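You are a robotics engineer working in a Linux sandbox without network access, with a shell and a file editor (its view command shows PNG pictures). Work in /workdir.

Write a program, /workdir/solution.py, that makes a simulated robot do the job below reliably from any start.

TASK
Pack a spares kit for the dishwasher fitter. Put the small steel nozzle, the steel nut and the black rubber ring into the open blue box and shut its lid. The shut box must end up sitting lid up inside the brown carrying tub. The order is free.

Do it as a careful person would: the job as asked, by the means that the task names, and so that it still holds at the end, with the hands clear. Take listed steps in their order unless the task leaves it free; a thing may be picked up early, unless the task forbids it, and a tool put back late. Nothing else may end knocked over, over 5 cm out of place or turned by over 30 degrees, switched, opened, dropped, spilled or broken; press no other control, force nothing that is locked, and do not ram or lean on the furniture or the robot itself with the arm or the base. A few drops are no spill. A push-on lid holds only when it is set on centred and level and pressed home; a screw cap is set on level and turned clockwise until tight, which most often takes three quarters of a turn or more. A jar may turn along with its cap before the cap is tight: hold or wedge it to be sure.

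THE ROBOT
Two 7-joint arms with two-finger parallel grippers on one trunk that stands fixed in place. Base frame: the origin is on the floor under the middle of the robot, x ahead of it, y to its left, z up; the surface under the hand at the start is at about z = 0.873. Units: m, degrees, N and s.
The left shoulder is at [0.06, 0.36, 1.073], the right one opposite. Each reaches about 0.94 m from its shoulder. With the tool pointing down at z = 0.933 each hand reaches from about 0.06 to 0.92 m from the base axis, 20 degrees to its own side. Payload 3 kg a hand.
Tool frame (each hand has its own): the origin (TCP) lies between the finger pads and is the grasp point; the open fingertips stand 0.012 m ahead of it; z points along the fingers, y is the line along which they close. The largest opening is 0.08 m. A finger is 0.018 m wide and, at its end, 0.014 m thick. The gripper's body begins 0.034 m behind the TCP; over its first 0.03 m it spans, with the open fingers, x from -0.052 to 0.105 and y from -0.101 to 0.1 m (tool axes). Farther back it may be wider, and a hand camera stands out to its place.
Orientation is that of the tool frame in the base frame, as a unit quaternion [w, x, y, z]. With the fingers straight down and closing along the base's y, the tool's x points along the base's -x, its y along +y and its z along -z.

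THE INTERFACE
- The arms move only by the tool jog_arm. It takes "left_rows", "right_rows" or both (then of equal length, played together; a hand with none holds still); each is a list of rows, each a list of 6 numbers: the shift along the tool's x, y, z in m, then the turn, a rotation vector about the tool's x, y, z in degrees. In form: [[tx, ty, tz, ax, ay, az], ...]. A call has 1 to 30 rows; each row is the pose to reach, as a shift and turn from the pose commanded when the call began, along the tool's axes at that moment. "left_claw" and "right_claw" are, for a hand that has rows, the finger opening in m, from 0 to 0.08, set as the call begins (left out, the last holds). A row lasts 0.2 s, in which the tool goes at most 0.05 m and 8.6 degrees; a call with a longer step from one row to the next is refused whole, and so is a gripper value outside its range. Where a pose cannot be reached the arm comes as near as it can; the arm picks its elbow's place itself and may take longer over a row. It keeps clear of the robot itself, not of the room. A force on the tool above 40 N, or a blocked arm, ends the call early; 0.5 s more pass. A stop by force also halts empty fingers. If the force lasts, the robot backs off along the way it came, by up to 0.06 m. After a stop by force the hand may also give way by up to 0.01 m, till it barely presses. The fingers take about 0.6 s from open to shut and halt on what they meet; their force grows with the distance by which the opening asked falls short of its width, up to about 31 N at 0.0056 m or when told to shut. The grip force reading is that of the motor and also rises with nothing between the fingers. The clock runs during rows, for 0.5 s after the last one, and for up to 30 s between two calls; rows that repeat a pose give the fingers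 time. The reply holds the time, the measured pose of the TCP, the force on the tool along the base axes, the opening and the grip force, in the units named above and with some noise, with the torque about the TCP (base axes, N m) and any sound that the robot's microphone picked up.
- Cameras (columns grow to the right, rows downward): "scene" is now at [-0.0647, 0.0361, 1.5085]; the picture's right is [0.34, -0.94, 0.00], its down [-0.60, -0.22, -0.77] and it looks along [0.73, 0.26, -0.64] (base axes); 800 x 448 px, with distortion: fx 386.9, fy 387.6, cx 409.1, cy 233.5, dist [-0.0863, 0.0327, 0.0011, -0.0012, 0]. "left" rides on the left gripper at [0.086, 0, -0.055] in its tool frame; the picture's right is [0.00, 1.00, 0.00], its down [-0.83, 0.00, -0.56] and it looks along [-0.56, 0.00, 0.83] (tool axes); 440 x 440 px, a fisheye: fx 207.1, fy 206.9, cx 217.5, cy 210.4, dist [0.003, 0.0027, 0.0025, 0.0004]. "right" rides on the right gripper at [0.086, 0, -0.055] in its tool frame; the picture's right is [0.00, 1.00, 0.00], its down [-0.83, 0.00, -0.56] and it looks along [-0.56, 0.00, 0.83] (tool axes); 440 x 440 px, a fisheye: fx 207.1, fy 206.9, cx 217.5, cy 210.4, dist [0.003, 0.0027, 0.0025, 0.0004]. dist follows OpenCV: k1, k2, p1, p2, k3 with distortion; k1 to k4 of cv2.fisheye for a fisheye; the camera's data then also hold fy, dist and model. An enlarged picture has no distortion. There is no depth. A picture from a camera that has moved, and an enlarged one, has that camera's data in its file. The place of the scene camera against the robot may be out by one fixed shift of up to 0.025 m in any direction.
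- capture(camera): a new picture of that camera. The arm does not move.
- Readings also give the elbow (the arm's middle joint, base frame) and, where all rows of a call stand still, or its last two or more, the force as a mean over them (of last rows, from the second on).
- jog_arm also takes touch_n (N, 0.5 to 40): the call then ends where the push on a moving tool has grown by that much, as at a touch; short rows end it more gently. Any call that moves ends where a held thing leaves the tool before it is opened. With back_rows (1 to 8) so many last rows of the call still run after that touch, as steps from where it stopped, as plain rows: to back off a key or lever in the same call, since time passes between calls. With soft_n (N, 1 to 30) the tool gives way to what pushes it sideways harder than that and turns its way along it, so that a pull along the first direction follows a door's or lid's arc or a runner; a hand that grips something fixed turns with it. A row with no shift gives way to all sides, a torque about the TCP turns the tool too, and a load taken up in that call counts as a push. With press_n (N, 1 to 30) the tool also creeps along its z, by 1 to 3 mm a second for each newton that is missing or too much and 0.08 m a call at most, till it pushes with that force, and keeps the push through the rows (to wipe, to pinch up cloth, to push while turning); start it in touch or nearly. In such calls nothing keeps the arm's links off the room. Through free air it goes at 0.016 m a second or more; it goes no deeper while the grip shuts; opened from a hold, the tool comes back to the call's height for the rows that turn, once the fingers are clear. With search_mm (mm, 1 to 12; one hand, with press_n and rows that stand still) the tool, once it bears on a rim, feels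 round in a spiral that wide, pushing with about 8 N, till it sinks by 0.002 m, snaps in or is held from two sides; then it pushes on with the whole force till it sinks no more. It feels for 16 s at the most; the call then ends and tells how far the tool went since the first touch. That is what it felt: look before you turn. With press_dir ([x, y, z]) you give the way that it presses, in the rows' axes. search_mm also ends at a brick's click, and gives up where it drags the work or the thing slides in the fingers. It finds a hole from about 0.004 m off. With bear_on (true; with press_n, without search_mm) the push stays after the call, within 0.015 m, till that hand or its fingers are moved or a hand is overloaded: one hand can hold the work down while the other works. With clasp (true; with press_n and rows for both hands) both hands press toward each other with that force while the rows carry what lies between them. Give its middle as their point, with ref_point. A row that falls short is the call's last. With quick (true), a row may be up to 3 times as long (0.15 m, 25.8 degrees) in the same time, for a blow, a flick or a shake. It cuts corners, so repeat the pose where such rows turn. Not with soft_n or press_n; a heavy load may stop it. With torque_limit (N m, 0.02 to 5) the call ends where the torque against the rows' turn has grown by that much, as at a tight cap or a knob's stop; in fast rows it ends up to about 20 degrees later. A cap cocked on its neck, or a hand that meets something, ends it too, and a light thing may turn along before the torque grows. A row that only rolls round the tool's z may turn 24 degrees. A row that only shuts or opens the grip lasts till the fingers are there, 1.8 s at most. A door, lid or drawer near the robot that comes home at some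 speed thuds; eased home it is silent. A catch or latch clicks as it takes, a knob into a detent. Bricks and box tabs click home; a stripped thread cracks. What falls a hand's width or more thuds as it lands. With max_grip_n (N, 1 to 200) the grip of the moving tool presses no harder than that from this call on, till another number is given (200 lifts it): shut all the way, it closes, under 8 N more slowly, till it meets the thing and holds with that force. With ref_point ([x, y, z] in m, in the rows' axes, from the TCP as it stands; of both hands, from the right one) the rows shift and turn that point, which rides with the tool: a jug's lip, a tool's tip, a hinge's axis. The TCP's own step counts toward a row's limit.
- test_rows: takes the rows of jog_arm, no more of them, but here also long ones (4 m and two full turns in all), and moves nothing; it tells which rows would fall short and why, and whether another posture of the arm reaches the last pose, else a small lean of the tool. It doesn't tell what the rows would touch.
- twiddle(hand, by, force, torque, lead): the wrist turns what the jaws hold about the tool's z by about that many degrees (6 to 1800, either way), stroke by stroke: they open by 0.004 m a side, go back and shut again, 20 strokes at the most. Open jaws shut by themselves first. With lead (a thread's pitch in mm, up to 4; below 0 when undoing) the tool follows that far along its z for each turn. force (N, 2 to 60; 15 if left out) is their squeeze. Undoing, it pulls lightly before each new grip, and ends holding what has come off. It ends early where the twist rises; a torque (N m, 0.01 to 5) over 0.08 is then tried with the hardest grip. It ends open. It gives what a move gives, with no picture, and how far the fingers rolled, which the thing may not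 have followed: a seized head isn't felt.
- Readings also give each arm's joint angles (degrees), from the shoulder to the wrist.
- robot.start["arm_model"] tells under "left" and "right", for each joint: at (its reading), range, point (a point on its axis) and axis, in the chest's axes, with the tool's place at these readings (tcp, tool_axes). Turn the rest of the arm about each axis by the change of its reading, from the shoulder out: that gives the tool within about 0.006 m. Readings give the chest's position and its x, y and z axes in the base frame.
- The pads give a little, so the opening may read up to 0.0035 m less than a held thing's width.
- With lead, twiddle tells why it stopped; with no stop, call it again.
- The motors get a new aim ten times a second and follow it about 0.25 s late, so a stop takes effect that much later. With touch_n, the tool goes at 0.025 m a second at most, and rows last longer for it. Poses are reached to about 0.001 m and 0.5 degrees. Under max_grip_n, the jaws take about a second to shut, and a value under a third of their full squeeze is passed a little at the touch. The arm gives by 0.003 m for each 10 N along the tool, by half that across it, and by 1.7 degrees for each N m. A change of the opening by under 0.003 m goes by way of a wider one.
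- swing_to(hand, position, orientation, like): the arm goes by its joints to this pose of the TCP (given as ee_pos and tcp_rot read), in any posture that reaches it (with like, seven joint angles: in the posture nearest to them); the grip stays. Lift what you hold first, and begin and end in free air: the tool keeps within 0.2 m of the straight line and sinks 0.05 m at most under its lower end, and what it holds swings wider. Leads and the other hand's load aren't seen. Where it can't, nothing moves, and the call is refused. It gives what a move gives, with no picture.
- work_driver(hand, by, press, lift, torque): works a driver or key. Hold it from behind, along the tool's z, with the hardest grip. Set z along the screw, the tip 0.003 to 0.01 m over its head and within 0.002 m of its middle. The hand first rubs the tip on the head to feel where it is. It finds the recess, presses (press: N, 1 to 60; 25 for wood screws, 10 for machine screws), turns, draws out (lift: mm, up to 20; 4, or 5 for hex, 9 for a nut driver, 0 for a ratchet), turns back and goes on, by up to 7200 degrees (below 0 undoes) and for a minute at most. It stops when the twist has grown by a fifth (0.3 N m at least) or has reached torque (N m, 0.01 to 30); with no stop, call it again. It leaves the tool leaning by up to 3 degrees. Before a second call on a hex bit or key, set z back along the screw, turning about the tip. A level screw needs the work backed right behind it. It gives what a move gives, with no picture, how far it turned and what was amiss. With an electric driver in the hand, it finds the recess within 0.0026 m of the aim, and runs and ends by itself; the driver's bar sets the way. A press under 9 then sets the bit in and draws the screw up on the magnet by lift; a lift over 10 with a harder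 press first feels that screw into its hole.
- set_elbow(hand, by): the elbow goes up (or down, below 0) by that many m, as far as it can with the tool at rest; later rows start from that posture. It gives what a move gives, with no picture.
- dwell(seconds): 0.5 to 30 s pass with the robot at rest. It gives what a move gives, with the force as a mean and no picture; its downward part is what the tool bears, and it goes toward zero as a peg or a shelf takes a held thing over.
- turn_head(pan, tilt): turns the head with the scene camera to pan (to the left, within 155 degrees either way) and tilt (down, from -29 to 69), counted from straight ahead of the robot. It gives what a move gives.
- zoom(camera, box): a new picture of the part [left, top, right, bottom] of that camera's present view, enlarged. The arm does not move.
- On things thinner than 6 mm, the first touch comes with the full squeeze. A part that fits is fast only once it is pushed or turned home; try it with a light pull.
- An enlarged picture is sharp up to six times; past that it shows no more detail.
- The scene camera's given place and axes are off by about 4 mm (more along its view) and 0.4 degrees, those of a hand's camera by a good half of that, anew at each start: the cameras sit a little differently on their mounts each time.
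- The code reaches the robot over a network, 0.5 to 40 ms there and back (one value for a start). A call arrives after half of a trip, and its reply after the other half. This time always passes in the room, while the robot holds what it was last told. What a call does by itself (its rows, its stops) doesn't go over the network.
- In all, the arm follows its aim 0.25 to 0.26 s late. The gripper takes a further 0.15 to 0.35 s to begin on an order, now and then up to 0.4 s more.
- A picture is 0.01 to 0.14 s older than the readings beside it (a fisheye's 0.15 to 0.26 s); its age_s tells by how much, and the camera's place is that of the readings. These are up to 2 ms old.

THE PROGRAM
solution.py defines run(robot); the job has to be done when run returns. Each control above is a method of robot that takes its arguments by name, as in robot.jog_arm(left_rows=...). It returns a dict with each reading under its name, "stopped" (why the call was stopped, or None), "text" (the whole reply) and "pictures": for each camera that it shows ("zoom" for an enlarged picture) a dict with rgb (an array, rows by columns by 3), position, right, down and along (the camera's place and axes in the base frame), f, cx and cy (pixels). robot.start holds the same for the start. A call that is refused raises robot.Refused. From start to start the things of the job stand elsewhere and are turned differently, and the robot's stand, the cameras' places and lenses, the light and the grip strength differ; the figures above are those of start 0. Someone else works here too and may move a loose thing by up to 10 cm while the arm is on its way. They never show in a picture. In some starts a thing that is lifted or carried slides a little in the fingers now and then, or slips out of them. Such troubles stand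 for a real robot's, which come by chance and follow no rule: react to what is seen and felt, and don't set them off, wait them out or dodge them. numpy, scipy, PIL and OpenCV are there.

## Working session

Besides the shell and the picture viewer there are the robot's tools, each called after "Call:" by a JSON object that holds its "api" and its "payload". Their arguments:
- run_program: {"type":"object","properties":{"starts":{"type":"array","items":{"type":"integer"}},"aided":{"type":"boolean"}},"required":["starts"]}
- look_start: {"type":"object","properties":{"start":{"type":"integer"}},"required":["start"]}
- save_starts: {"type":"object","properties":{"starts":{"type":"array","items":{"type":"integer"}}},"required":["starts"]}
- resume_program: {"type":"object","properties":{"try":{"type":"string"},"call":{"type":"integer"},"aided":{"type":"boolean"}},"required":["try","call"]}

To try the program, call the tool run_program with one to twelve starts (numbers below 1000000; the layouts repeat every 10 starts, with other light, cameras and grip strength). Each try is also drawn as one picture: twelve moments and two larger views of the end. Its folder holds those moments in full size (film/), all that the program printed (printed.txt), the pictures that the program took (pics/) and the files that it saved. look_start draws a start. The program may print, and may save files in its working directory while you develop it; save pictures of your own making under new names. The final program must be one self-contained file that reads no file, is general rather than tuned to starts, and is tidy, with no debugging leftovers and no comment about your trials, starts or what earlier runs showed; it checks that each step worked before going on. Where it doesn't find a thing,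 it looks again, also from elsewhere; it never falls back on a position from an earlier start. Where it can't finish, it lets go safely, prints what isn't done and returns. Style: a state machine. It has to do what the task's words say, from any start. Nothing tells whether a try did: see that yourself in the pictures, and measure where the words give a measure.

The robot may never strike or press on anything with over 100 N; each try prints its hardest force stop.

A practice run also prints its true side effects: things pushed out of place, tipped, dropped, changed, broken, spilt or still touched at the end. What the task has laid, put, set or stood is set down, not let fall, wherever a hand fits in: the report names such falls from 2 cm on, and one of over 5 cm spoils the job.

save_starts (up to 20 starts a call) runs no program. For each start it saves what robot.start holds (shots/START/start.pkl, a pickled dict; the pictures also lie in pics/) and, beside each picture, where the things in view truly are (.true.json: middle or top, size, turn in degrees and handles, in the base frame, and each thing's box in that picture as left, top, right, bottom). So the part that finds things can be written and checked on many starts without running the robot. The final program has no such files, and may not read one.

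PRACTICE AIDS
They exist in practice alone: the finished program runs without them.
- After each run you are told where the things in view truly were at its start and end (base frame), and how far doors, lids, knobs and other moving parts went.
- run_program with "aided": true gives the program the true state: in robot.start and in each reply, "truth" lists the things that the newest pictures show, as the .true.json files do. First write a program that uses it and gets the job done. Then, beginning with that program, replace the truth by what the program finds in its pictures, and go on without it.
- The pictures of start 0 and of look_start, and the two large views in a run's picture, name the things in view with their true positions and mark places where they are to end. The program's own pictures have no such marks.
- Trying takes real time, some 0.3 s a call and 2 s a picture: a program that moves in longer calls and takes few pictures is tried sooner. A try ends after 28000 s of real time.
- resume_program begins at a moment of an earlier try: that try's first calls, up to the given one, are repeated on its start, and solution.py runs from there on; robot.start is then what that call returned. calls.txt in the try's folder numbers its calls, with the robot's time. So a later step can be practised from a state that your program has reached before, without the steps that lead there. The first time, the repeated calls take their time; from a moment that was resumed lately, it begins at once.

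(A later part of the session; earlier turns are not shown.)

View /workdir/pics/m.png

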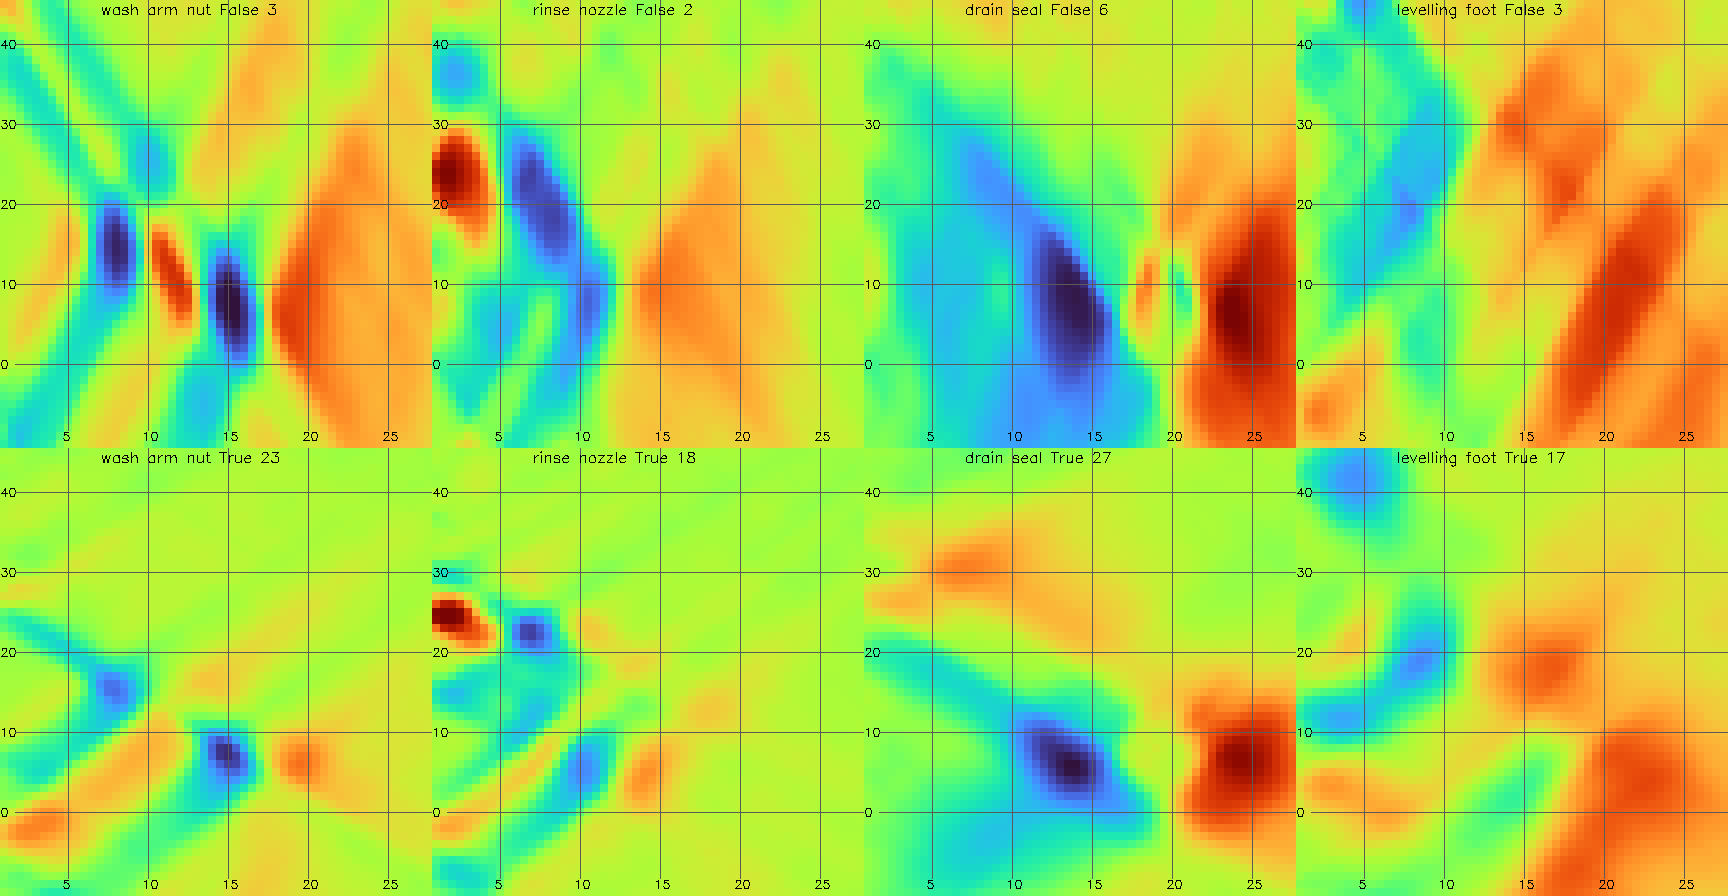

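```bash
cd /workdir; ls; ls dev; ls runs; wc -l dev/*.py; cat dev/p1_model.py
```

```text
dev
pics
runs
shots
solution.py
start0
arms0.py
data.py
e1.py
e2.py
e3.py
e4.py
e5.py
lib0.py
logpics.py
mont.py
p1_model.py
p2_plan.py
p3_see.py
p4_job0.py
p4_job1.py
proj0.py
t_model.py
t_plan.py
t_see0.py
t_see1.py
t_see2.py
t_see3.py
t_see4.py
t_see5.py
t_see6.py
t_see7.py
t_see8.py
util.py
002_start1
003_start2
004_start2
005_start2
006_start9
007_start9
008_start9
009_start9
010_start0
010_start1
010_start2
011_start1
012_start1
013_start1
014_start1
015_start1
016_start1
017_start20
017_start21
017_start22
017_start23
017_start24
017_start25
017_start26
017_start27
017_start28
017_start29
   73 dev/arms0.py
   15 dev/data.py
   26 dev/e1.py
   43 dev/e2.py
   67 dev/e3.py
   34 dev/e4.py
   38 dev/e5.py
   59 dev/lib0.py
    9 dev/logpics.py
    9 dev/mont.py
  255 dev/p1_model.py
  374 dev/p2_plan.py
  156 dev/p3_see.py
  145 dev/p4_job0.py
   89 dev/p4_job1.py
   13 dev/proj0.py
   21 dev/t_model.py
   50 dev/t_plan.py
    9 dev/t_see0.py
    7 dev/t_see1.py
   13 dev/t_see2.py
   13 dev/t_see3.py
   17 dev/t_see4.py
   20 dev/t_see5.py
   57 dev/t_see6.py
   10 dev/t_see7.py
   26 dev/t_see8.py
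   24 dev/util.py
 1672 total
"""Pack a nozzle, a nut and a rubber ring into the blue box, stand it in the brown tub and shut it.

The shut box is wider than the jaws open, so the box travels open, held by one wall, and its lid
is shut in the tub. The file has four parts: a model of the things and the arms, a planner on that
model, the finding of things in the hand cameras' pictures, and the state machine that does the job.

A pose of a hand is [x, y, z, yaw, roll, pitch] (m, degrees); all angles zero is fingers down,
closing along the base's y. A stance of the box or the tub is [x, y, z of its foot, yaw], with the
long side along its own x and the box's hinge toward its own +y.
"""
from dataclasses import dataclass, field, replace
from itertools import islice, product

import cv2
import numpy as np
from scipy import ndimage, optimize
from scipy.spatial.transform import Rotation

# ---------------------------------------------------------------------------------------------
# The things and the arms
# ---------------------------------------------------------------------------------------------

COUNTER_Z = 0.873
LIP_HEIGHT, LIP_TO_RAIL = 0.014, 0.48
TUB_RIM, TUB_HEIGHT, TUB_FLOOR = (0.25, 0.17, 0.04), 0.13, 0.008  # rim: half sides, corner radius
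TUB_FLANGE, TUB_TAPER = 0.018, 0.17
BOX_RIM, BOX_HEIGHT, BOX_FLOOR = (0.105, 0.069, 0.025), 0.043, 0.004
BOX_WALL, BOX_TAPER = 0.003, 0.14
HINGE_Y, HINGE_Z = 0.071, 0.044
LID_LENGTH, LID_DEPTH, LID_OPEN = 0.14, 0.023, 105.0

SIDE = {"left": 1, "right": -1}
SHOULDER = {"left": np.array([0.06, 0.36, 1.073]), "right": np.array([0.06, -0.36, 1.073])}
UPPER_ARM, FOREARM, FOREARM_KINK = 0.3266, 0.3928, np.radians(12.1)
WRIST_OFFSET, TOOL_LENGTH, FINGERTIP = 0.088, 0.207, 0.012
WRIST_REACH = (0.235, 0.711)  # nearer a joint's limit the arm swings its elbow out of the model
LAST_JOINT_RANGE = (-178.0, 88.0)
UP = np.array([0.0, 0.0, 1.0])
FINGERS_DOWN = np.diag([-1.0, 1.0, -1.0])

# Spheres [x, y, z, radius] in the tool frame. The radii include a safety margin.
FINGER_SPHERES = np.array([[-0.003, 0.007, 0.005, 0.011], [0.003, 0.007, 0.005, 0.011],
                           [0, 0.008, -0.005, 0.012], [0, 0.016, -0.017, 0.013],
                           [0, 0.018, -0.028, 0.013]])
HAND_SPHERES = np.array(
    [[0, y, -0.058, 0.028] for y in np.linspace(-0.08, 0.08, 9)]
    + [[x, y, -0.046, 0.016] for x in (-0.01, 0.01) for y in (-0.091, 0.091)]
    + [[0, y, -0.087, 0.037] for y in np.linspace(-0.074, 0.074, 6)]
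    + [[-0.038, y, z, 0.025] for y in (-0.015, 0.015) for z in (-0.068, -0.095)]
    + [[0.094, 0, -0.067, 0.03], [0.06, 0, -0.09, 0.02], [0, 0, -0.13, 0.056], [0, 0, -0.2, 0.06],
       [0, -0.068, -0.128, 0.04], [0, 0.068, -0.12, 0.036]])


def unit(v):
    return v / (np.linalg.norm(v, axis=-1, keepdims=True) + 1e-12)


def dot(a, b):
    return np.sum(a * b, axis=-1, keepdims=True)


def wrap(degrees):
    return (degrees + 180.0) % 360.0 - 180.0


def tool_axes(poses):
    """The tool's x, y and z axes as the columns of a matrix, for one pose or many."""
    return Rotation.from_euler("ZXY", poses[..., 3:], degrees=True).as_matrix() @ FINGERS_DOWN


def backed_off(poses, distance):
    """The poses drawn back along the fingers."""
    moved = np.array(poses, float)
    moved[..., :3] -= distance * tool_axes(moved)[..., 2]
    return moved


def raised(poses, height):
    return poses + np.array([0, 0, height, 0, 0, 0])


def bearing(hand, points):
    """The direction from the shoulder to the points, seen from above."""
    offset = points[..., :3] - SHOULDER[hand]
    return np.degrees(np.arctan2(offset[..., 1], offset[..., 0]))


def to_world(stance, points):
    cos, sin = np.cos(np.radians(stance[..., 3])), np.sin(np.radians(stance[..., 3]))
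    x, y, z = np.moveaxis(np.asarray(points, float), -1, 0)
    return np.stack([stance[..., 0] + cos * x - sin * y, stance[..., 1] + sin * x + cos * y,
                     stance[..., 2] + z], axis=-1)


def to_local(stance, points):
    cos, sin = np.cos(np.radians(stance[..., 3])), np.sin(np.radians(stance[..., 3]))
    x, y, z = np.moveaxis(points - stance[..., :3], -1, 0)
    return np.stack([cos * x + sin * y, cos * y - sin * x, z], axis=-1)


def pose_at(stance, local_pose):
    """A hand's pose in the base frame, from its pose against the box."""
    angles = local_pose[..., 3:] + stance[..., 3:] * [1, 0, 0]
    return np.concatenate([to_world(stance, local_pose[..., :3]), angles], axis=-1)


def stance_under(poses, local_pose):
    """The stance of the box that hands in these poses hold with the given grip."""
    yaw = poses[..., 3:4] - local_pose[..., 3:4]
    offset = to_world(np.concatenate([0 * poses[..., :3], yaw], axis=-1), local_pose[..., :3])
    return np.concatenate([poses[..., :3] - offset, yaw], axis=-1)


def outline(rim, inset, z, spacing):
    """Evenly spaced points round a rounded rectangle, at the height z."""
    half_x, half_y, radius = rim
    angle = np.radians([90 * corner + a for corner in range(4) for a in range(0, 91, 15)])
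    centre = np.repeat([[1, 1], [-1, 1], [-1, -1], [1, -1]], 7, axis=0) * [half_x - radius,
                                                                           half_y - radius]
    path = centre + (radius - inset) * np.column_stack([np.cos(angle), np.sin(angle)])
    path = np.vstack([path, path[0]])
    run = np.r_[0, np.cumsum(np.linalg.norm(np.diff(path, axis=0), axis=1))]
    at = np.linspace(0, run[-1], int(run[-1] / spacing), endpoint=False)
    return np.column_stack([np.interp(at, run, path[:, 0]), np.interp(at, run, path[:, 1]),
                            np.full(len(at), z)])


def swung(points, angle):
    """Points of the shut lid, in the box's frame, swung open about the hinge."""
    cos, sin = np.cos(np.radians(angle)), np.sin(np.radians(angle))
    x, y, z = np.moveaxis(np.asarray(points, float) - [0, HINGE_Y, HINGE_Z], -1, 0)
    return np.stack([x, HINGE_Y + cos * y + sin * z, HINGE_Z - sin * y + cos * z], axis=-1)


def box_points(lid, spacing):
    """Points along the foot, the rim and the lid's two edges, in the box's frame."""
    body = [outline(BOX_RIM, BOX_TAPER * BOX_HEIGHT, 0, spacing),
            outline(BOX_RIM, 0, BOX_HEIGHT, spacing)]
    cover = [outline(BOX_RIM, 0, HINGE_Z, spacing),
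             outline(BOX_RIM, 0.004, HINGE_Z + LID_DEPTH, spacing)]
    return np.vstack(body), swung(np.vstack(cover), lid)


def rim_distance(rim, points):
    """How far the points lie outside a rounded rectangle, seen from above."""
    half_x, half_y, radius = rim
    return corner_distance(np.abs(points[..., 0]) - half_x + radius,
                           np.abs(points[..., 1]) - half_y + radius) - radius


def corner_distance(a, b):
    """Signed distance from the region where both a and b are below zero."""
    return np.hypot(np.maximum(a, 0), np.maximum(b, 0)) + np.minimum(np.maximum(a, b), 0)


def box_distance(points, lid):
    """Distance from the box's walls and lid, for points in the box's frame."""
    above = points[..., 2] - BOX_HEIGHT
    out = rim_distance(BOX_RIM, points) - BOX_TAPER * np.minimum(above, 0)
    walls = corner_distance(np.maximum(out, -BOX_WALL - out), above)
    shut = swung(points, -lid)
    off_plane = np.abs(shut[..., 2] - HINGE_Z - LID_DEPTH / 2) - LID_DEPTH / 2
    return np.minimum(walls, corner_distance(rim_distance(BOX_RIM, shut) - 0.003, off_plane))


def tub_distance(points):
    """Distance from the tub's walls, for points in the tub's frame."""
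    above = points[..., 2] - TUB_HEIGHT
    out = rim_distance(TUB_RIM, points)
    return corner_distance(np.maximum(out, TUB_TAPER * np.minimum(above, 0) - TUB_FLANGE - out),
                           above)


@dataclass(eq=False)
class Thing:
    """A small thing: its kind ("ring", "steel" or "other") and the middle of its foot."""
    kind: str
    place: np.ndarray
    radius: float
    height: float

    def distance(self, points):
        offset = points - self.place
        return corner_distance(np.hypot(offset[..., 0], offset[..., 1]) - self.radius,
                               offset[..., 2] - self.height)


@dataclass
class Scene:
    """What is known of the counter. The places of packed things are in the box's frame."""
    lip_x: float
    tub: np.ndarray
    box: np.ndarray
    lid: float = LID_OPEN
    loose: list = field(default_factory=list)
    packed: list = field(default_factory=list)

    @property
    def parts(self):
        return [thing for thing in self.loose if thing.kind != "other"]

    def in_tub(self, point):
        return rim_distance(TUB_RIM, to_local(self.tub, point[..., :3])) < -TUB_FLANGE

    def without(self, thing):
        return replace(self, loose=[other for other in self.loose if other is not thing])

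    def distance(self, points):
        """Distance from the tub, the counter's raised edges and the loose things."""
        off_counter = np.minimum(points[..., 0] - self.lip_x,
                                 self.lip_x + LIP_TO_RAIL - points[..., 0])
        nearest = np.minimum(tub_distance(to_local(self.tub, points)),
                             corner_distance(off_counter, points[..., 2] - COUNTER_Z - LIP_HEIGHT))
        for thing in self.loose:
            nearest = np.minimum(nearest, thing.distance(points))
        return nearest


def arm_posture(hand, poses):
    """The elbow-up posture for each pose: whether it is easy to reach, the wrist, the forearm's
    direction and the axis of the wrist's bend."""
    axes = tool_axes(poses)
    along = axes[:, :, 2]
    head = poses[:, :3] - TOOL_LENGTH * along
    forearm = unit(head - SHOULDER[hand])
    for _ in range(4):
        outward = unit(forearm - dot(forearm, along) * along)
        wrist = head - WRIST_OFFSET * outward
        reach = np.linalg.norm(wrist - SHOULDER[hand], axis=1, keepdims=True)
        line = (wrist - SHOULDER[hand]) / reach
        cosine = (FOREARM ** 2 + reach ** 2 - UPPER_ARM ** 2) / (2 * FOREARM * reach)
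        dip = np.arccos(np.clip(cosine, -1, 1)) + FOREARM_KINK
        forearm = line * np.cos(dip) - unit(UP - dot(UP, line) * line) * np.sin(dip)
    twist = np.degrees(np.arctan2(-dot(outward, axes[:, :, 1]), -dot(outward, axes[:, :, 0])))[:, 0]
    turned = poses[:, 3] - bearing(hand, poses)
    last_joint = SIDE[hand] * (turned + wrap(twist - turned))
    easy = ((WRIST_REACH[0] < reach[:, 0]) & (reach[:, 0] < WRIST_REACH[1])
            & (LAST_JOINT_RANGE[0] < last_joint) & (last_joint < LAST_JOINT_RANGE[1])
            & (dot(forearm, along)[:, 0] < np.cos(np.radians(18))) & (dot(outward, line)[:, 0] > 0))
    return easy, wrist, forearm, SIDE[hand] * np.cross(along, outward)


def arm_spheres(hand, poses, opening):
    """Spheres that cover the fingers (first), the hand and the wrist: centres and radii."""
    finger = FINGER_SPHERES + [0, opening / 2, 0, 0]
    rigid = np.vstack([finger, finger * [1, -1, 1, 1], HAND_SPHERES])
    centres = poses[:, None, :3] + rigid[:, :3] @ tool_axes(poses).transpose(0, 2, 1)
    _, wrist, forearm, inward = arm_posture(hand, poses)
    links = [wrist, wrist + 0.04 * inward, wrist + 0.08 * inward,
             wrist + 0.08 * inward - 0.08 * forearm, wrist + 0.05 * inward - 0.16 * forearm,
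             wrist - 0.22 * forearm]
    return (np.concatenate([centres, np.stack(links, axis=1)], axis=1),
            np.r_[rigid[:, 3], 0.063, 0.063, 0.063, 0.055, 0.065, 0.075])
```

```bash
cd /workdir; cat dev/p2_plan.py
```

```text
# ---------------------------------------------------------------------------------------------
# Planning
# ---------------------------------------------------------------------------------------------

STANDOFF = 0.06  # a hand stops this far from its goal, looks, and goes on by touch
FREE_Z = COUNTER_Z + 0.225  # above this height the fingers pass over everything
TRAVEL_HEIGHTS = COUNTER_Z + np.array([0.08, 0.11, 0.15, 0.19, 0.225, 0.26])
REST = {hand: np.array([0.37, 0.46 * side, 1.25, 0, 0, 0]) for hand, side in SIDE.items()}
WALL_OPENING, WALL_DEPTH, WALL_ROLL = 0.03, 0.013, 8.5
JAW_SLACK = 0.018


@dataclass
class Load:
    """What goes along with a hand: its opening, and a part or the box if it holds one."""
    opening: float
    part: Thing = None
    box_grip: np.ndarray = None


@dataclass
class Transfer:
    """A planned move of a part or of the box: the hand's pose where it takes and where it leaves it."""
    hand: str
    take: np.ndarray
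    leave: np.ndarray
    load: Load
    cost: float


def clearance(scene, hand, poses, load):
    """The gap between the arm with its load and all else, for each pose; -1 if out of reach."""
    gaps = np.full(len(poses), -1.0)
    easy = arm_posture(hand, poses)[0] if len(poses) else np.zeros(0, bool)
    if not easy.any():
        return gaps
    poses = poses[easy]
    centres, radii = arm_spheres(hand, poses, load.opening)
    fingers = 2 * len(FINGER_SPHERES)
    gap = np.min(centres[:, fingers:, 2] - radii[fingers:], axis=1) - COUNTER_Z - TUB_FLOOR
    if load.part:
        centres = np.concatenate([centres, poses[:, None, :3]], axis=1)
        radii = np.r_[radii, load.part.radius + 0.003]
    box = scene.box if load.box_grip is None else stance_under(poses, load.box_grip)[:, None]
    local = to_local(box, centres)
    nearest = np.minimum(scene.distance(centres), box_distance(local, scene.lid))
    for thing in scene.packed:
        nearest = np.minimum(nearest, thing.distance(local))
    gap = np.minimum(gap, np.min(nearest - radii, axis=1))
    if load.box_grip is not None:
        gap = np.minimum(gap, box_clearance(scene, box[:, 0]))
    gaps[easy] = gap
    return gaps


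def box_clearance(scene, stances):
    """The gap between the box in each of these stances and all else."""
    hull = np.vstack(box_points(scene.lid, 0.02))
    gap = np.min(scene.distance(to_world(stances[:, None], hull)), axis=1)
    for thing in scene.loose:
        local = to_local(stances, thing.place + thing.height * UP)
        gap = np.minimum(gap, corner_distance(rim_distance(BOX_RIM, local) - thing.radius,
                                              -local[:, 2]))
    return gap - 0.01


def approach_clearance(scene, hand, poses, load):
    """The least gap on the straight way from the standoff to each pose."""
    gaps = clearance(scene, hand, poses, load)
    for distance in (STANDOFF, STANDOFF / 2):
        free = gaps > 0
        if free.any():
            gaps[free] = np.minimum(gaps[free], clearance(scene, hand,
                                                          backed_off(poses[free], distance), load))
    return gaps


def in_steps(way, shift, turn):
    """The way cut into steps no longer than the shift and the turn, without its first pose."""
    steps = []
    for a, b in zip(way, way[1:]):
        size = max(np.linalg.norm(b[:3] - a[:3]) / shift, np.linalg.norm(b[3:] - a[3:]) / turn)
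        steps.extend(np.linspace(a, b, int(np.ceil(size)) + 1)[1:])
    return np.array(steps or [way[-1]])


def is_free(scene, hand, way, load, least=0.0):
    return clearance(scene, hand, in_steps(way, 0.012, 5.0), load).min() > least


def climb(scene, hand, pose, height, load, least):
    """A pose at the height that the hand gets to on a free straight line, or None."""
    if pose[2] >= height:
        return pose
    homeward = unit((SHOULDER[hand] - pose[:3]) * [1, 1, 0])
    for direction in (UP, -tool_axes(pose)[:, 2], UP + 0.5 * homeward, UP + 1.2 * homeward):
        top = pose + np.r_[direction * (height - pose[2]) / direction[2], 0, 0, 0]
        if is_free(scene, hand, [pose, top], load, least):
            return top
    return None


def route(scene, hand, start, goal, load):
    """A free way up, across and down from the start to the goal, or None. A load goes as low
    as it can, so that it hasn't far to fall; an empty hand goes over everything."""
    ends = clearance(scene, hand, np.array([start, goal]), load)
    if ends[1] <= 0:
        return None
    least = min(0.006, 0.8 * ends[1], max(ends[0] - 0.002, -0.01))
    loaded = load.part is not None or load.box_grip is not None
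    heights = TRAVEL_HEIGHTS if loaded else sorted(TRAVEL_HEIGHTS, key=lambda z: abs(z - FREE_Z))
    across = np.r_[np.cross(UP, unit((goal - start)[:3] * [1, 1, 0])), 0, 0, 0]
    for height in heights:
        first = climb(scene, hand, start, height, load, least)
        last = climb(scene, hand, goal, height, load, least)
        if first is None or last is None:
            continue
        for detour in (0, 0.07, -0.07, 0.14, -0.14):
            way = [first, (first + last) / 2 + detour * across, last]
            if is_free(scene, hand, way, load, least):
                return [start, *way, goal]
    return None


def can_come_to(scene, hand, pose, load):
    return route(scene, hand, REST[hand], backed_off(pose, STANDOFF), load) is not None


def with_whole_turns(poses):
    """The poses, each also with its yaw a whole turn more and less: the wrist may allow only one."""
    poses = poses.copy()
    poses[:, 3] = wrap(poses[:, 3])
    return np.concatenate([poses + [0, 0, 0, turn, 0, 0] for turn in (0, 360, -360)])


def awkwardness(hand, poses, gaps):
    """A cost for small gaps, a leaning hand, a twisted wrist and a stretched arm."""
    twist = SIDE[hand] * (poses[:, 3] - bearing(hand, poses)) + 30
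    reach = np.linalg.norm(arm_posture(hand, poses)[1] - SHOULDER[hand], axis=1)
    return (200 * np.maximum(0.01 - gaps, 0) + np.abs(poses[:, 5]) / 25 + (twist / 180) ** 2
            + 20 * np.maximum(reach - 0.68, 0))


def best_of(hand, poses, gaps, count, extra=0.0):
    """The cheapest free poses, as pairs of cost and pose."""
    free = gaps > 0
    if not free.any():
        return []
    costs = awkwardness(hand, poses[free], gaps[free]) + np.broadcast_to(extra, len(gaps))[free]
    return [(costs[i], poses[free][i]) for i in np.argsort(costs)[:count]]


def part_opening(part):
    return 2 * part.radius + JAW_SLACK


def pinch_height(pitch):
    """How high the TCP stands when the fingertips are just clear of a surface."""
    pitch = np.radians(np.abs(pitch))
    return FINGERTIP * np.cos(pitch) + 0.009 * np.sin(pitch) + 0.0015


def part_grips(scene, hand, part):
    """The best poses in which to pinch a loose part."""
    poses = np.array([[*part.place[:2], part.place[2] + pinch_height(pitch), yaw, 0, pitch]
                      for yaw in range(-240, 241, 15) for pitch in (0, 12, -12, 24, -24)])
    gaps = approach_clearance(scene.without(part), hand, poses, Load(part_opening(part)))
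    return best_of(hand, poses, gaps, 12)


def part_drops(scene, hand, part, pitch):
    """The best poses in which to set a part down in the box. The ends are filled first, which
    leaves room for the fingers with the last part."""
    spots = np.array([[x, y, BOX_FLOOR + pinch_height(pitch), yaw + flip, 0, pitch]
                      for x in np.linspace(-0.06, 0.06, 13) for y in (-0.034, -0.022, -0.01, 0.004, 0.018)
                      for yaw in (-50, -25, 0, 25, 50) for flip in (90, 270)])
    misfit = 25 * (0.06 - np.abs(spots[:, 0])) + 20 * np.abs(spots[:, 1] + 0.01)
    poses = with_whole_turns(pose_at(scene.box, spots))
    gaps = approach_clearance(scene.without(part), hand, poses, Load(2 * part.radius, part))
    return best_of(hand, poses, gaps, 12, np.tile(misfit, 3))


def plan_packing(scene, part):
    """The best way for either hand to put the part into the box where it stands, or None."""
    options = []
    load = Load(2 * part.radius, part)
    for hand in SIDE:
        grips = part_grips(scene, hand, part)
        drops = {pitch: part_drops(scene, hand, part, pitch) for pitch in {g[5] for _, g in grips}}
        options += [Transfer(hand, take, leave, load, a + b + abs(take[3] - leave[3]) / 200)
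                    for a, take in grips for b, leave in drops[take[5]]]
    return first_workable(scene.without(part), scene, sorted(options, key=lambda t: t.cost))


def after_packing(scene, move):
    part = move.load.part
    place = to_local(scene.box, move.leave[:3]) * [1, 1, 0] + BOX_FLOOR * UP
    return replace(scene.without(part), packed=scene.packed + [replace(part, place=place)])


def plan_all_packing(scene):
    """The first of a row of moves that pack all parts into the box where it stands, or None.
    The widest part goes first where it can, while the box has most room."""
    for part in sorted(scene.parts, key=lambda part: -part.radius):
        move = plan_packing(scene, part)
        if move is None:
            return None
        if len(scene.parts) == 1 or plan_all_packing(after_packing(scene, move)):
            return move
    return None


def plan_any_packing(scene):
    return next(filter(None, (plan_packing(scene, part) for part in scene.parts)), None)


def first_workable(scene, scene_before, options):
    """The first transfer whose ways there, across and away are all free."""
    blocked = set()
    for move in islice((m for m in options if not {m.take.tobytes(), m.leave.tobytes()} & blocked), 12):
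        empty = Load(move.load.opening)
        grip = move.load.box_grip
        after = scene if grip is None else replace(scene, box=stance_under(move.leave, grip))
        if not can_come_to(scene_before, move.hand, move.take, empty):
            blocked.add(move.take.tobytes())
        elif not can_come_to(after, move.hand, move.leave, empty):
            blocked.add(move.leave.tobytes())
        elif route(scene, move.hand, backed_off(move.take, STANDOFF),
                   backed_off(move.leave, STANDOFF), move.load):
            return move
    return None


def wall_grips():
    """Grips on the front and side walls in the box's frame, rolled to lie flat on the sloping
    wall so that the box hangs level, each with a cost for the twist that it puts on the pads."""
    inset = BOX_WALL / 2 + BOX_TAPER * WALL_DEPTH
    spots = [(x, inset - BOX_RIM[1], 0, 12 * abs(x)) for x in (0, 0.025, -0.025, 0.05, -0.05)]
    spots += [(side * (BOX_RIM[0] - inset), y, 90 * side, 0.3 + 12 * (0.025 - y))
              for side in (1, -1) for y in (0.025, 0.005, -0.015)]
    grips = [([x, y, BOX_HEIGHT - WALL_DEPTH, yaw + flip, -WALL_ROLL if flip else WALL_ROLL, pitch], cost)
             for (x, y, yaw, cost), flip, pitch in product(spots, (0, 180), (0, 12, -12, 24, -24))]
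    return np.array([grip for grip, _ in grips]), np.array([cost for _, cost in grips])


def box_grips(scene, hand):
    """The best grips on the box where it stands: cost, the hand's pose and its pose against the box."""
    grips, costs = wall_grips()
    poses = with_whole_turns(pose_at(scene.box, grips))
    gaps = approach_clearance(scene, hand, poses, Load(WALL_OPENING))
    return [(cost, pose, np.r_[to_local(scene.box, pose[:3]), pose[3] - scene.box[3], pose[4:]])
            for cost, pose in best_of(hand, poses, gaps, 40, np.tile(costs, 3))]


def box_drops(scene, hand, grip, stances, costs, count):
    """The best poses in which a hand with this grip sets the box down in one of the stances."""
    poses = with_whole_turns(pose_at(stances, np.tile(grip, (len(stances), 1))))
    gaps = approach_clearance(scene, hand, poses, Load(WALL_OPENING, box_grip=grip))
    return best_of(hand, poses, gaps, count, np.tile(costs, 3))


def tub_stances(scene):
    """Stances for the box on the tub's floor, with a cost for lying off its middle."""
    spots = np.array(list(product(np.arange(-0.12, 0.121, 0.02), (0, -0.02, 0.02, -0.04, 0.04),
                                  (0, 90, 180, 270))))
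    places = to_world(scene.tub, np.column_stack([spots[:, :2], np.full(len(spots), TUB_FLOOR)]))
    stances = np.column_stack([places, scene.tub[3] + spots[:, 2]])
    free = box_clearance(scene, stances) > 0
    return stances[free], 4 * np.linalg.norm(spots[free, :2], axis=1)


def counter_stances(scene):
    """Free stances for the box on the counter, cheapest near the middle with the lid to the back."""
    stances = np.array([[x, y, COUNTER_Z, yaw] for x in scene.lip_x + np.arange(0.1, 0.39, 0.04)
                        for y in np.arange(-0.44, 0.2, 0.04) for yaw in range(-180, 180, 30)])
    stances = stances[~scene.in_tub(stances)]
    stances = stances[box_clearance(scene, stances) > 0.005]
    return stances, (6 * np.linalg.norm(stances[:, :2] - [0.58, -0.05], axis=1)
                     + np.abs(wrap(stances[:, 3] + 90)) / 120)


def plan_box_move(scene, stances, costs, suits, tries):
    """The best way to carry the box to one of the stances after which the scene suits, or None."""
    options = {}
    for hand in SIDE:
        for a, take, grip in box_grips(scene, hand):
            for b, leave in box_drops(scene, hand, grip, stances, costs, 60):
                x, y, _, yaw = stance_under(leave, grip)
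                options.setdefault((round(x, 3), round(y, 3), round(yaw) % 360), []).append(
                    Transfer(hand, take, leave, Load(WALL_OPENING, box_grip=grip),
                             a + b + abs(take[3] - leave[3]) / 200))
    groups = [sorted(group, key=lambda t: t.cost) for group in options.values()]
    unsuited = []
    for group in sorted(groups, key=lambda group: group[0].cost):
        stance = stance_under(group[0].leave, group[0].load.box_grip)
        if any(np.linalg.norm(stance[:2] - other[:2]) < 0.03 and abs(wrap(stance[3] - other[3])) < 5
               for other in unsuited):
            continue
        move = first_workable(scene, scene, group)
        if move and suits(replace(scene, box=stance)):
            return move
        unsuited.append(stance)
        if len(unsuited) == tries:
            break
    return None


def plan_box_into_tub(scene, tries=10):
    """A way to carry the box into the tub so that the rest of the job can be done there."""
    def suits(after):
        return ((not after.parts or plan_all_packing(after))
                and plan_lid_push(after) and plan_lid_press(after))

    return plan_box_move(scene, *tub_stances(scene), suits, tries)


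def plan_next_move(scene):
    """The next transfer of a part or of the box, with as few moves of the box as will do."""
    def shift_until(suits):
        return plan_box_move(scene, *counter_stances(scene), suits, 20)

    if not scene.parts:
        return plan_box_into_tub(scene) or shift_until(lambda after: plan_box_into_tub(after, 3))
    return (plan_all_packing(scene) or plan_box_into_tub(scene) or shift_until(plan_all_packing)
            or plan_any_packing(scene) or shift_until(plan_any_packing))


def plan_lid_push(scene):
    """A hand and its way for pushing the lid over from behind with shut fingers, or None. The
    push ends well past the angle from which the lid sinks by its own weight."""
    angles = np.linspace(scene.lid + 9, max(scene.lid - 50, 10), 7)
    options = []
    for hand, x, yaw, pitch in product(SIDE, (0, 0.05, -0.05), range(0, 360, 30),
                                       (0, 12, -12, 24, -24)):
        tip = [x, HINGE_Y - LID_LENGTH + 0.016, HINGE_Z + LID_DEPTH + 0.014]
        arc = np.array([[*swung(tip, angle), yaw, 0, pitch] for angle in angles])
        for way in np.split(with_whole_turns(pose_at(scene.box, arc)), 3):
            options.append((hand, way, 5 * abs(x)))
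    best = []
    for hand in SIDE:
        ways = np.array([way for owner, way, _ in options if owner == hand])
        extra = np.array([cost for owner, _, cost in options if owner == hand])
        gaps = approach_clearance(scene, hand, ways[:, 0], Load(0))
        for step in (2, 4, 6):
            free = gaps > 0
            gaps[free] = np.minimum(gaps[free], clearance(replace(scene, lid=0), hand,
                                                          ways[free, step], Load(0)))
        free = np.flatnonzero(gaps > 0)
        if len(free):
            costs = awkwardness(hand, ways[free, 0], gaps[free]) + extra[free]
            best += [(cost, hand, ways[i]) for cost, i in zip(costs, free)]
    for _, hand, way in sorted(best, key=lambda option: option[0])[:8]:
        if can_come_to(scene, hand, way[0], Load(0)):
            return hand, way
    return None


def plan_lid_press(scene):
    """A hand and the pose in which its shut fingers stand just over the shut lid's catch, or None."""
    shut = replace(scene, lid=0)
    spots = np.array([[0, y, HINGE_Z + LID_DEPTH + pinch_height(pitch) + 0.008, yaw, 0, pitch]
                      for y in (-0.045, -0.03) for yaw in range(0, 360, 30)
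                      for pitch in (0, 12, -12)])
    poses = with_whole_turns(pose_at(scene.box, spots))
    best = []
    for hand in SIDE:
        gaps = approach_clearance(shut, hand, poses, Load(0))
        best += [(cost, hand, pose) for cost, pose in best_of(hand, poses, gaps, 4)]
    for _, hand, pose in sorted(best, key=lambda option: option[0]):
        if can_come_to(shut, hand, pose, Load(0)):
            return hand, pose
    return None
```

```bash
cd /workdir; cat dev/p3_see.py
```

```text
# ---------------------------------------------------------------------------------------------
# Seeing the box and the tub
# ---------------------------------------------------------------------------------------------

FIELD_OF_VIEW = np.radians(57)  # from a hand camera's axis
BODY_EDGE = np.radians(66)  # from the fingers' direction; beyond it the gripper's body is in the way


def ramp(values, low, high):
    return np.clip((values - low) / (high - low), 0, 1)


class View:
    """A picture of a hand camera, with the colours taken against the gripper's white body."""

    def __init__(self, picture, pose, opening, white=None):
        self.picture, self.eye = picture, np.array(picture["position"])
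        self.axes = np.array([picture["right"], picture["down"], picture["along"]]).T
        self.lens = picture["dist"] if picture.get("model") == "fisheye" else None
        self.focal = np.array([picture["f"], picture.get("fy", picture["f"])])
        self.centre = np.array([picture["cx"], picture["cy"]]) - 0.5
        rgb = picture["rgb"].astype(np.float32)
        self.shape = rgb.shape[:2]
        rays = self.rays(np.moveaxis(np.indices(self.shape)[::-1], 0, -1))
        x, _, z = np.moveaxis(rays @ tool_axes(pose), -1, 0)
        lean, off_axis = np.arctan2(-x, z), np.arccos(np.clip(rays @ self.axes[:, 2], -1, 1))
        if white is None:
            white = np.median(rgb[(lean > BODY_EDGE + 0.2) & (off_axis < FIELD_OF_VIEW)], axis=0)
        self.white = white
        self.usable = (off_axis < FIELD_OF_VIEW) & (lean < BODY_EDGE)
        for side in (1, -1):
            finger = np.array(list(product((-0.011, 0.011), (-0.002, 0.017), (0.013, -0.01)))
                              + list(product((-0.013, 0.013), (0.004, 0.03), (-0.02, -0.036))))
            finger = (finger + [0, opening / 2, 0]) * [1, side, 1]
            self.usable &= self.silhouette([pose[:3] + finger @ tool_axes(pose).T]) == 0
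        self.grey = (rgb / white).mean(axis=2).astype(np.float32)
        red, green, blue = np.moveaxis(np.log(cv2.GaussianBlur(rgb, (0, 0), 0.8) / white + 0.02), -1, 0)
        self.blue = (ramp(blue - red, 0.15, 0.45) * self.usable).astype(np.float32)
        self.brown = (ramp(red - green, 0.13, 0.21) * self.usable).astype(np.float32)

    def bent(self, angle):
        """How the fisheye stretches an angle from its axis."""
        return 1 + sum(k * np.minimum(angle, 1.2) ** (2 * n + 2) for n, k in enumerate(self.lens))

    def pixels(self, points):
        local = (points - self.eye) @ self.axes
        flat, depth = local[..., :2], local[..., 2:]
        if self.lens is None:
            return self.centre + self.focal * flat / np.maximum(depth, 1e-3)
        angle = np.arctan2(np.linalg.norm(flat, axis=-1, keepdims=True), depth)
        return self.centre + self.focal * unit(flat) * angle * self.bent(angle)

    def rays(self, pixels):
        flat = (pixels - self.centre) / self.focal
        radius = np.linalg.norm(flat, axis=-1, keepdims=True)
        angle = np.arctan(radius) if self.lens is None else radius / self.bent(radius)
        return np.concatenate([unit(flat) * np.sin(angle), np.cos(angle)], axis=-1) @ self.axes.T

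    def place(self, pixels, z):
        """Where the pixels' rays meet the level z."""
        rays = self.rays(pixels)
        return self.eye + rays * (z - self.eye[2]) / np.minimum(rays[..., 2:], -1e-3)

    def silhouette(self, solids, onto=None):
        """A mask of the pixels that convex solids cover, each given by points of its hull."""
        mask = np.zeros(self.shape, np.uint8) if onto is None else onto
        for points in solids:
            rays = unit(points - self.eye)
            middle = unit(rays.mean(axis=0))
            across = unit(np.cross(middle, self.axes[:, 0]))
            flat = rays @ np.array([across, np.cross(middle, across)]).T / (1 + rays @ middle)[:, None]
            flat /= np.maximum(1 - dot(flat, flat), 0.01)
            hull = points[cv2.convexHull(flat.astype(np.float32), returnPoints=False)[:, 0]]
            edge = np.linspace(hull, np.roll(hull, -1, axis=0), 6, endpoint=False, axis=1)
            corners = np.clip(self.pixels(edge.reshape(-1, 3)), -2000, 2000)
            cv2.fillPoly(mask, [np.round(16 * corners).astype(np.int32)], 1, shift=4)
        return mask


def box_solids(stance, lid):
    return [to_world(stance, points) for points in box_points(lid, 0.012)]


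def tub_solids(stance):
    foot = outline(TUB_RIM, TUB_FLANGE + TUB_TAPER * TUB_HEIGHT, 0, 0.03)
    return [to_world(stance, np.vstack([foot, outline(TUB_RIM, 0, TUB_HEIGHT, 0.02)]))]


def misfit(evidence, solids, mirrored):
    """The pixels that the solids get wrong, as a share of those that they should cover. The
    steel counter mirrors what stands on it, so the colour may also show in the mirror image."""
    mirror = [points * [1, 1, -1] + 2 * COUNTER_Z * UP for points in solids] if mirrored else []
    wrong = total = 0.0
    for view, coloured, plain, amount in evidence:
        mask = view.silhouette(solids)
        wrong += cv2.mean(plain, mask)[0] * cv2.countNonZero(mask)
        view.silhouette(mirror, onto=mask)
        wrong += amount - cv2.mean(coloured, mask)[0] * cv2.countNonZero(mask)
        total += amount
    return wrong / (total + 1)


def descend(cost, guess, steps, tries):
    """The least cost near the guess, and where it is."""
    guess, steps = np.array(guess, float), np.array(steps, float)
    found = optimize.minimize(lambda x: cost(guess + x * steps), 0 * guess, method="Nelder-Mead",
                              options={"initial_simplex": np.eye(len(guess) + 1, len(guess), -1),
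                                       "maxfev": tries, "xatol": 0.01, "fatol": 1e-4})
    return found.fun, guess + found.x * steps


def best_fit(cost, guesses):
    """The best of the fits of x, y and yaw from several guesses."""
    _, best = min((descend(cost, guess, [0.04, 0.04, 15], 50) for guess in guesses),
                  key=lambda fit: fit[0])
    return descend(cost, best, [0.008, 0.008, 3], 100)


def middle_of(views, maps, z):
    """Roughly where the coloured thing is, or None if the pictures hardly show the colour."""
    places = np.vstack([view.place(np.argwhere(colour > 0.9)[:, ::-1], z)
                        for view, colour in zip(views, maps)])
    return np.median(places, axis=0) if len(places) > 500 else None


def find_tub(views, guess=None):
    """The tub's misfit and stance."""
    evidence = [(view, view.brown, (view.usable - view.brown) * (1 - view.blue), view.brown.sum())
                for view in views]
    middle = middle_of(views, [view.brown for view in views], COUNTER_Z + TUB_HEIGHT / 2)
    if middle is None:
        return 1.0, None
    guesses = [[*middle[:2], yaw] for yaw in range(0, 180, 45)] if guess is None else [guess[[0, 1, 3]]]
    cost, best = best_fit(lambda p: misfit(evidence, tub_solids(np.insert(p, 2, COUNTER_Z)), True), guesses)
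    return cost, np.insert(best, 2, COUNTER_Z)


def find_box(views, tub, guess=None, lids=(LID_OPEN,), z=None):
    middle = middle_of(views, [view.blue for view in views], COUNTER_Z + 0.07)
    if middle is None:
        return 1.0, None, None
    inside = rim_distance(TUB_RIM, to_local(tub, middle if guess is None else guess[:3])) < 0
    evidence = []
    for view in views:
        floor = view.silhouette([to_world(tub, outline(TUB_RIM, TUB_FLANGE, TUB_HEIGHT, 0.02))]) * inside
        if view.eye[2] < COUNTER_Z + TUB_HEIGHT + 0.01:
            floor = inside
        evidence.append((view, view.blue, ((view.usable - view.blue) * (1 - view.brown * (1 - floor))).astype(np.float32), view.blue.sum()))
    guesses = [[*middle[:2], yaw] for yaw in range(0, 360, 45)] if guess is None else [guess[[0, 1, 3]]]
    z = z or COUNTER_Z + 0.005 * inside
    fits = []
    for lid in lids:
        shape = box_points(lid, 0.012)
        cost, best = best_fit(lambda p: misfit(evidence, [to_world(np.insert(p, 2, z), s) for s in shape], not inside), guesses)
        fits.append((cost, np.insert(best, 2, z), lid))
    return min(fits, key=lambda fit: fit[0])
```

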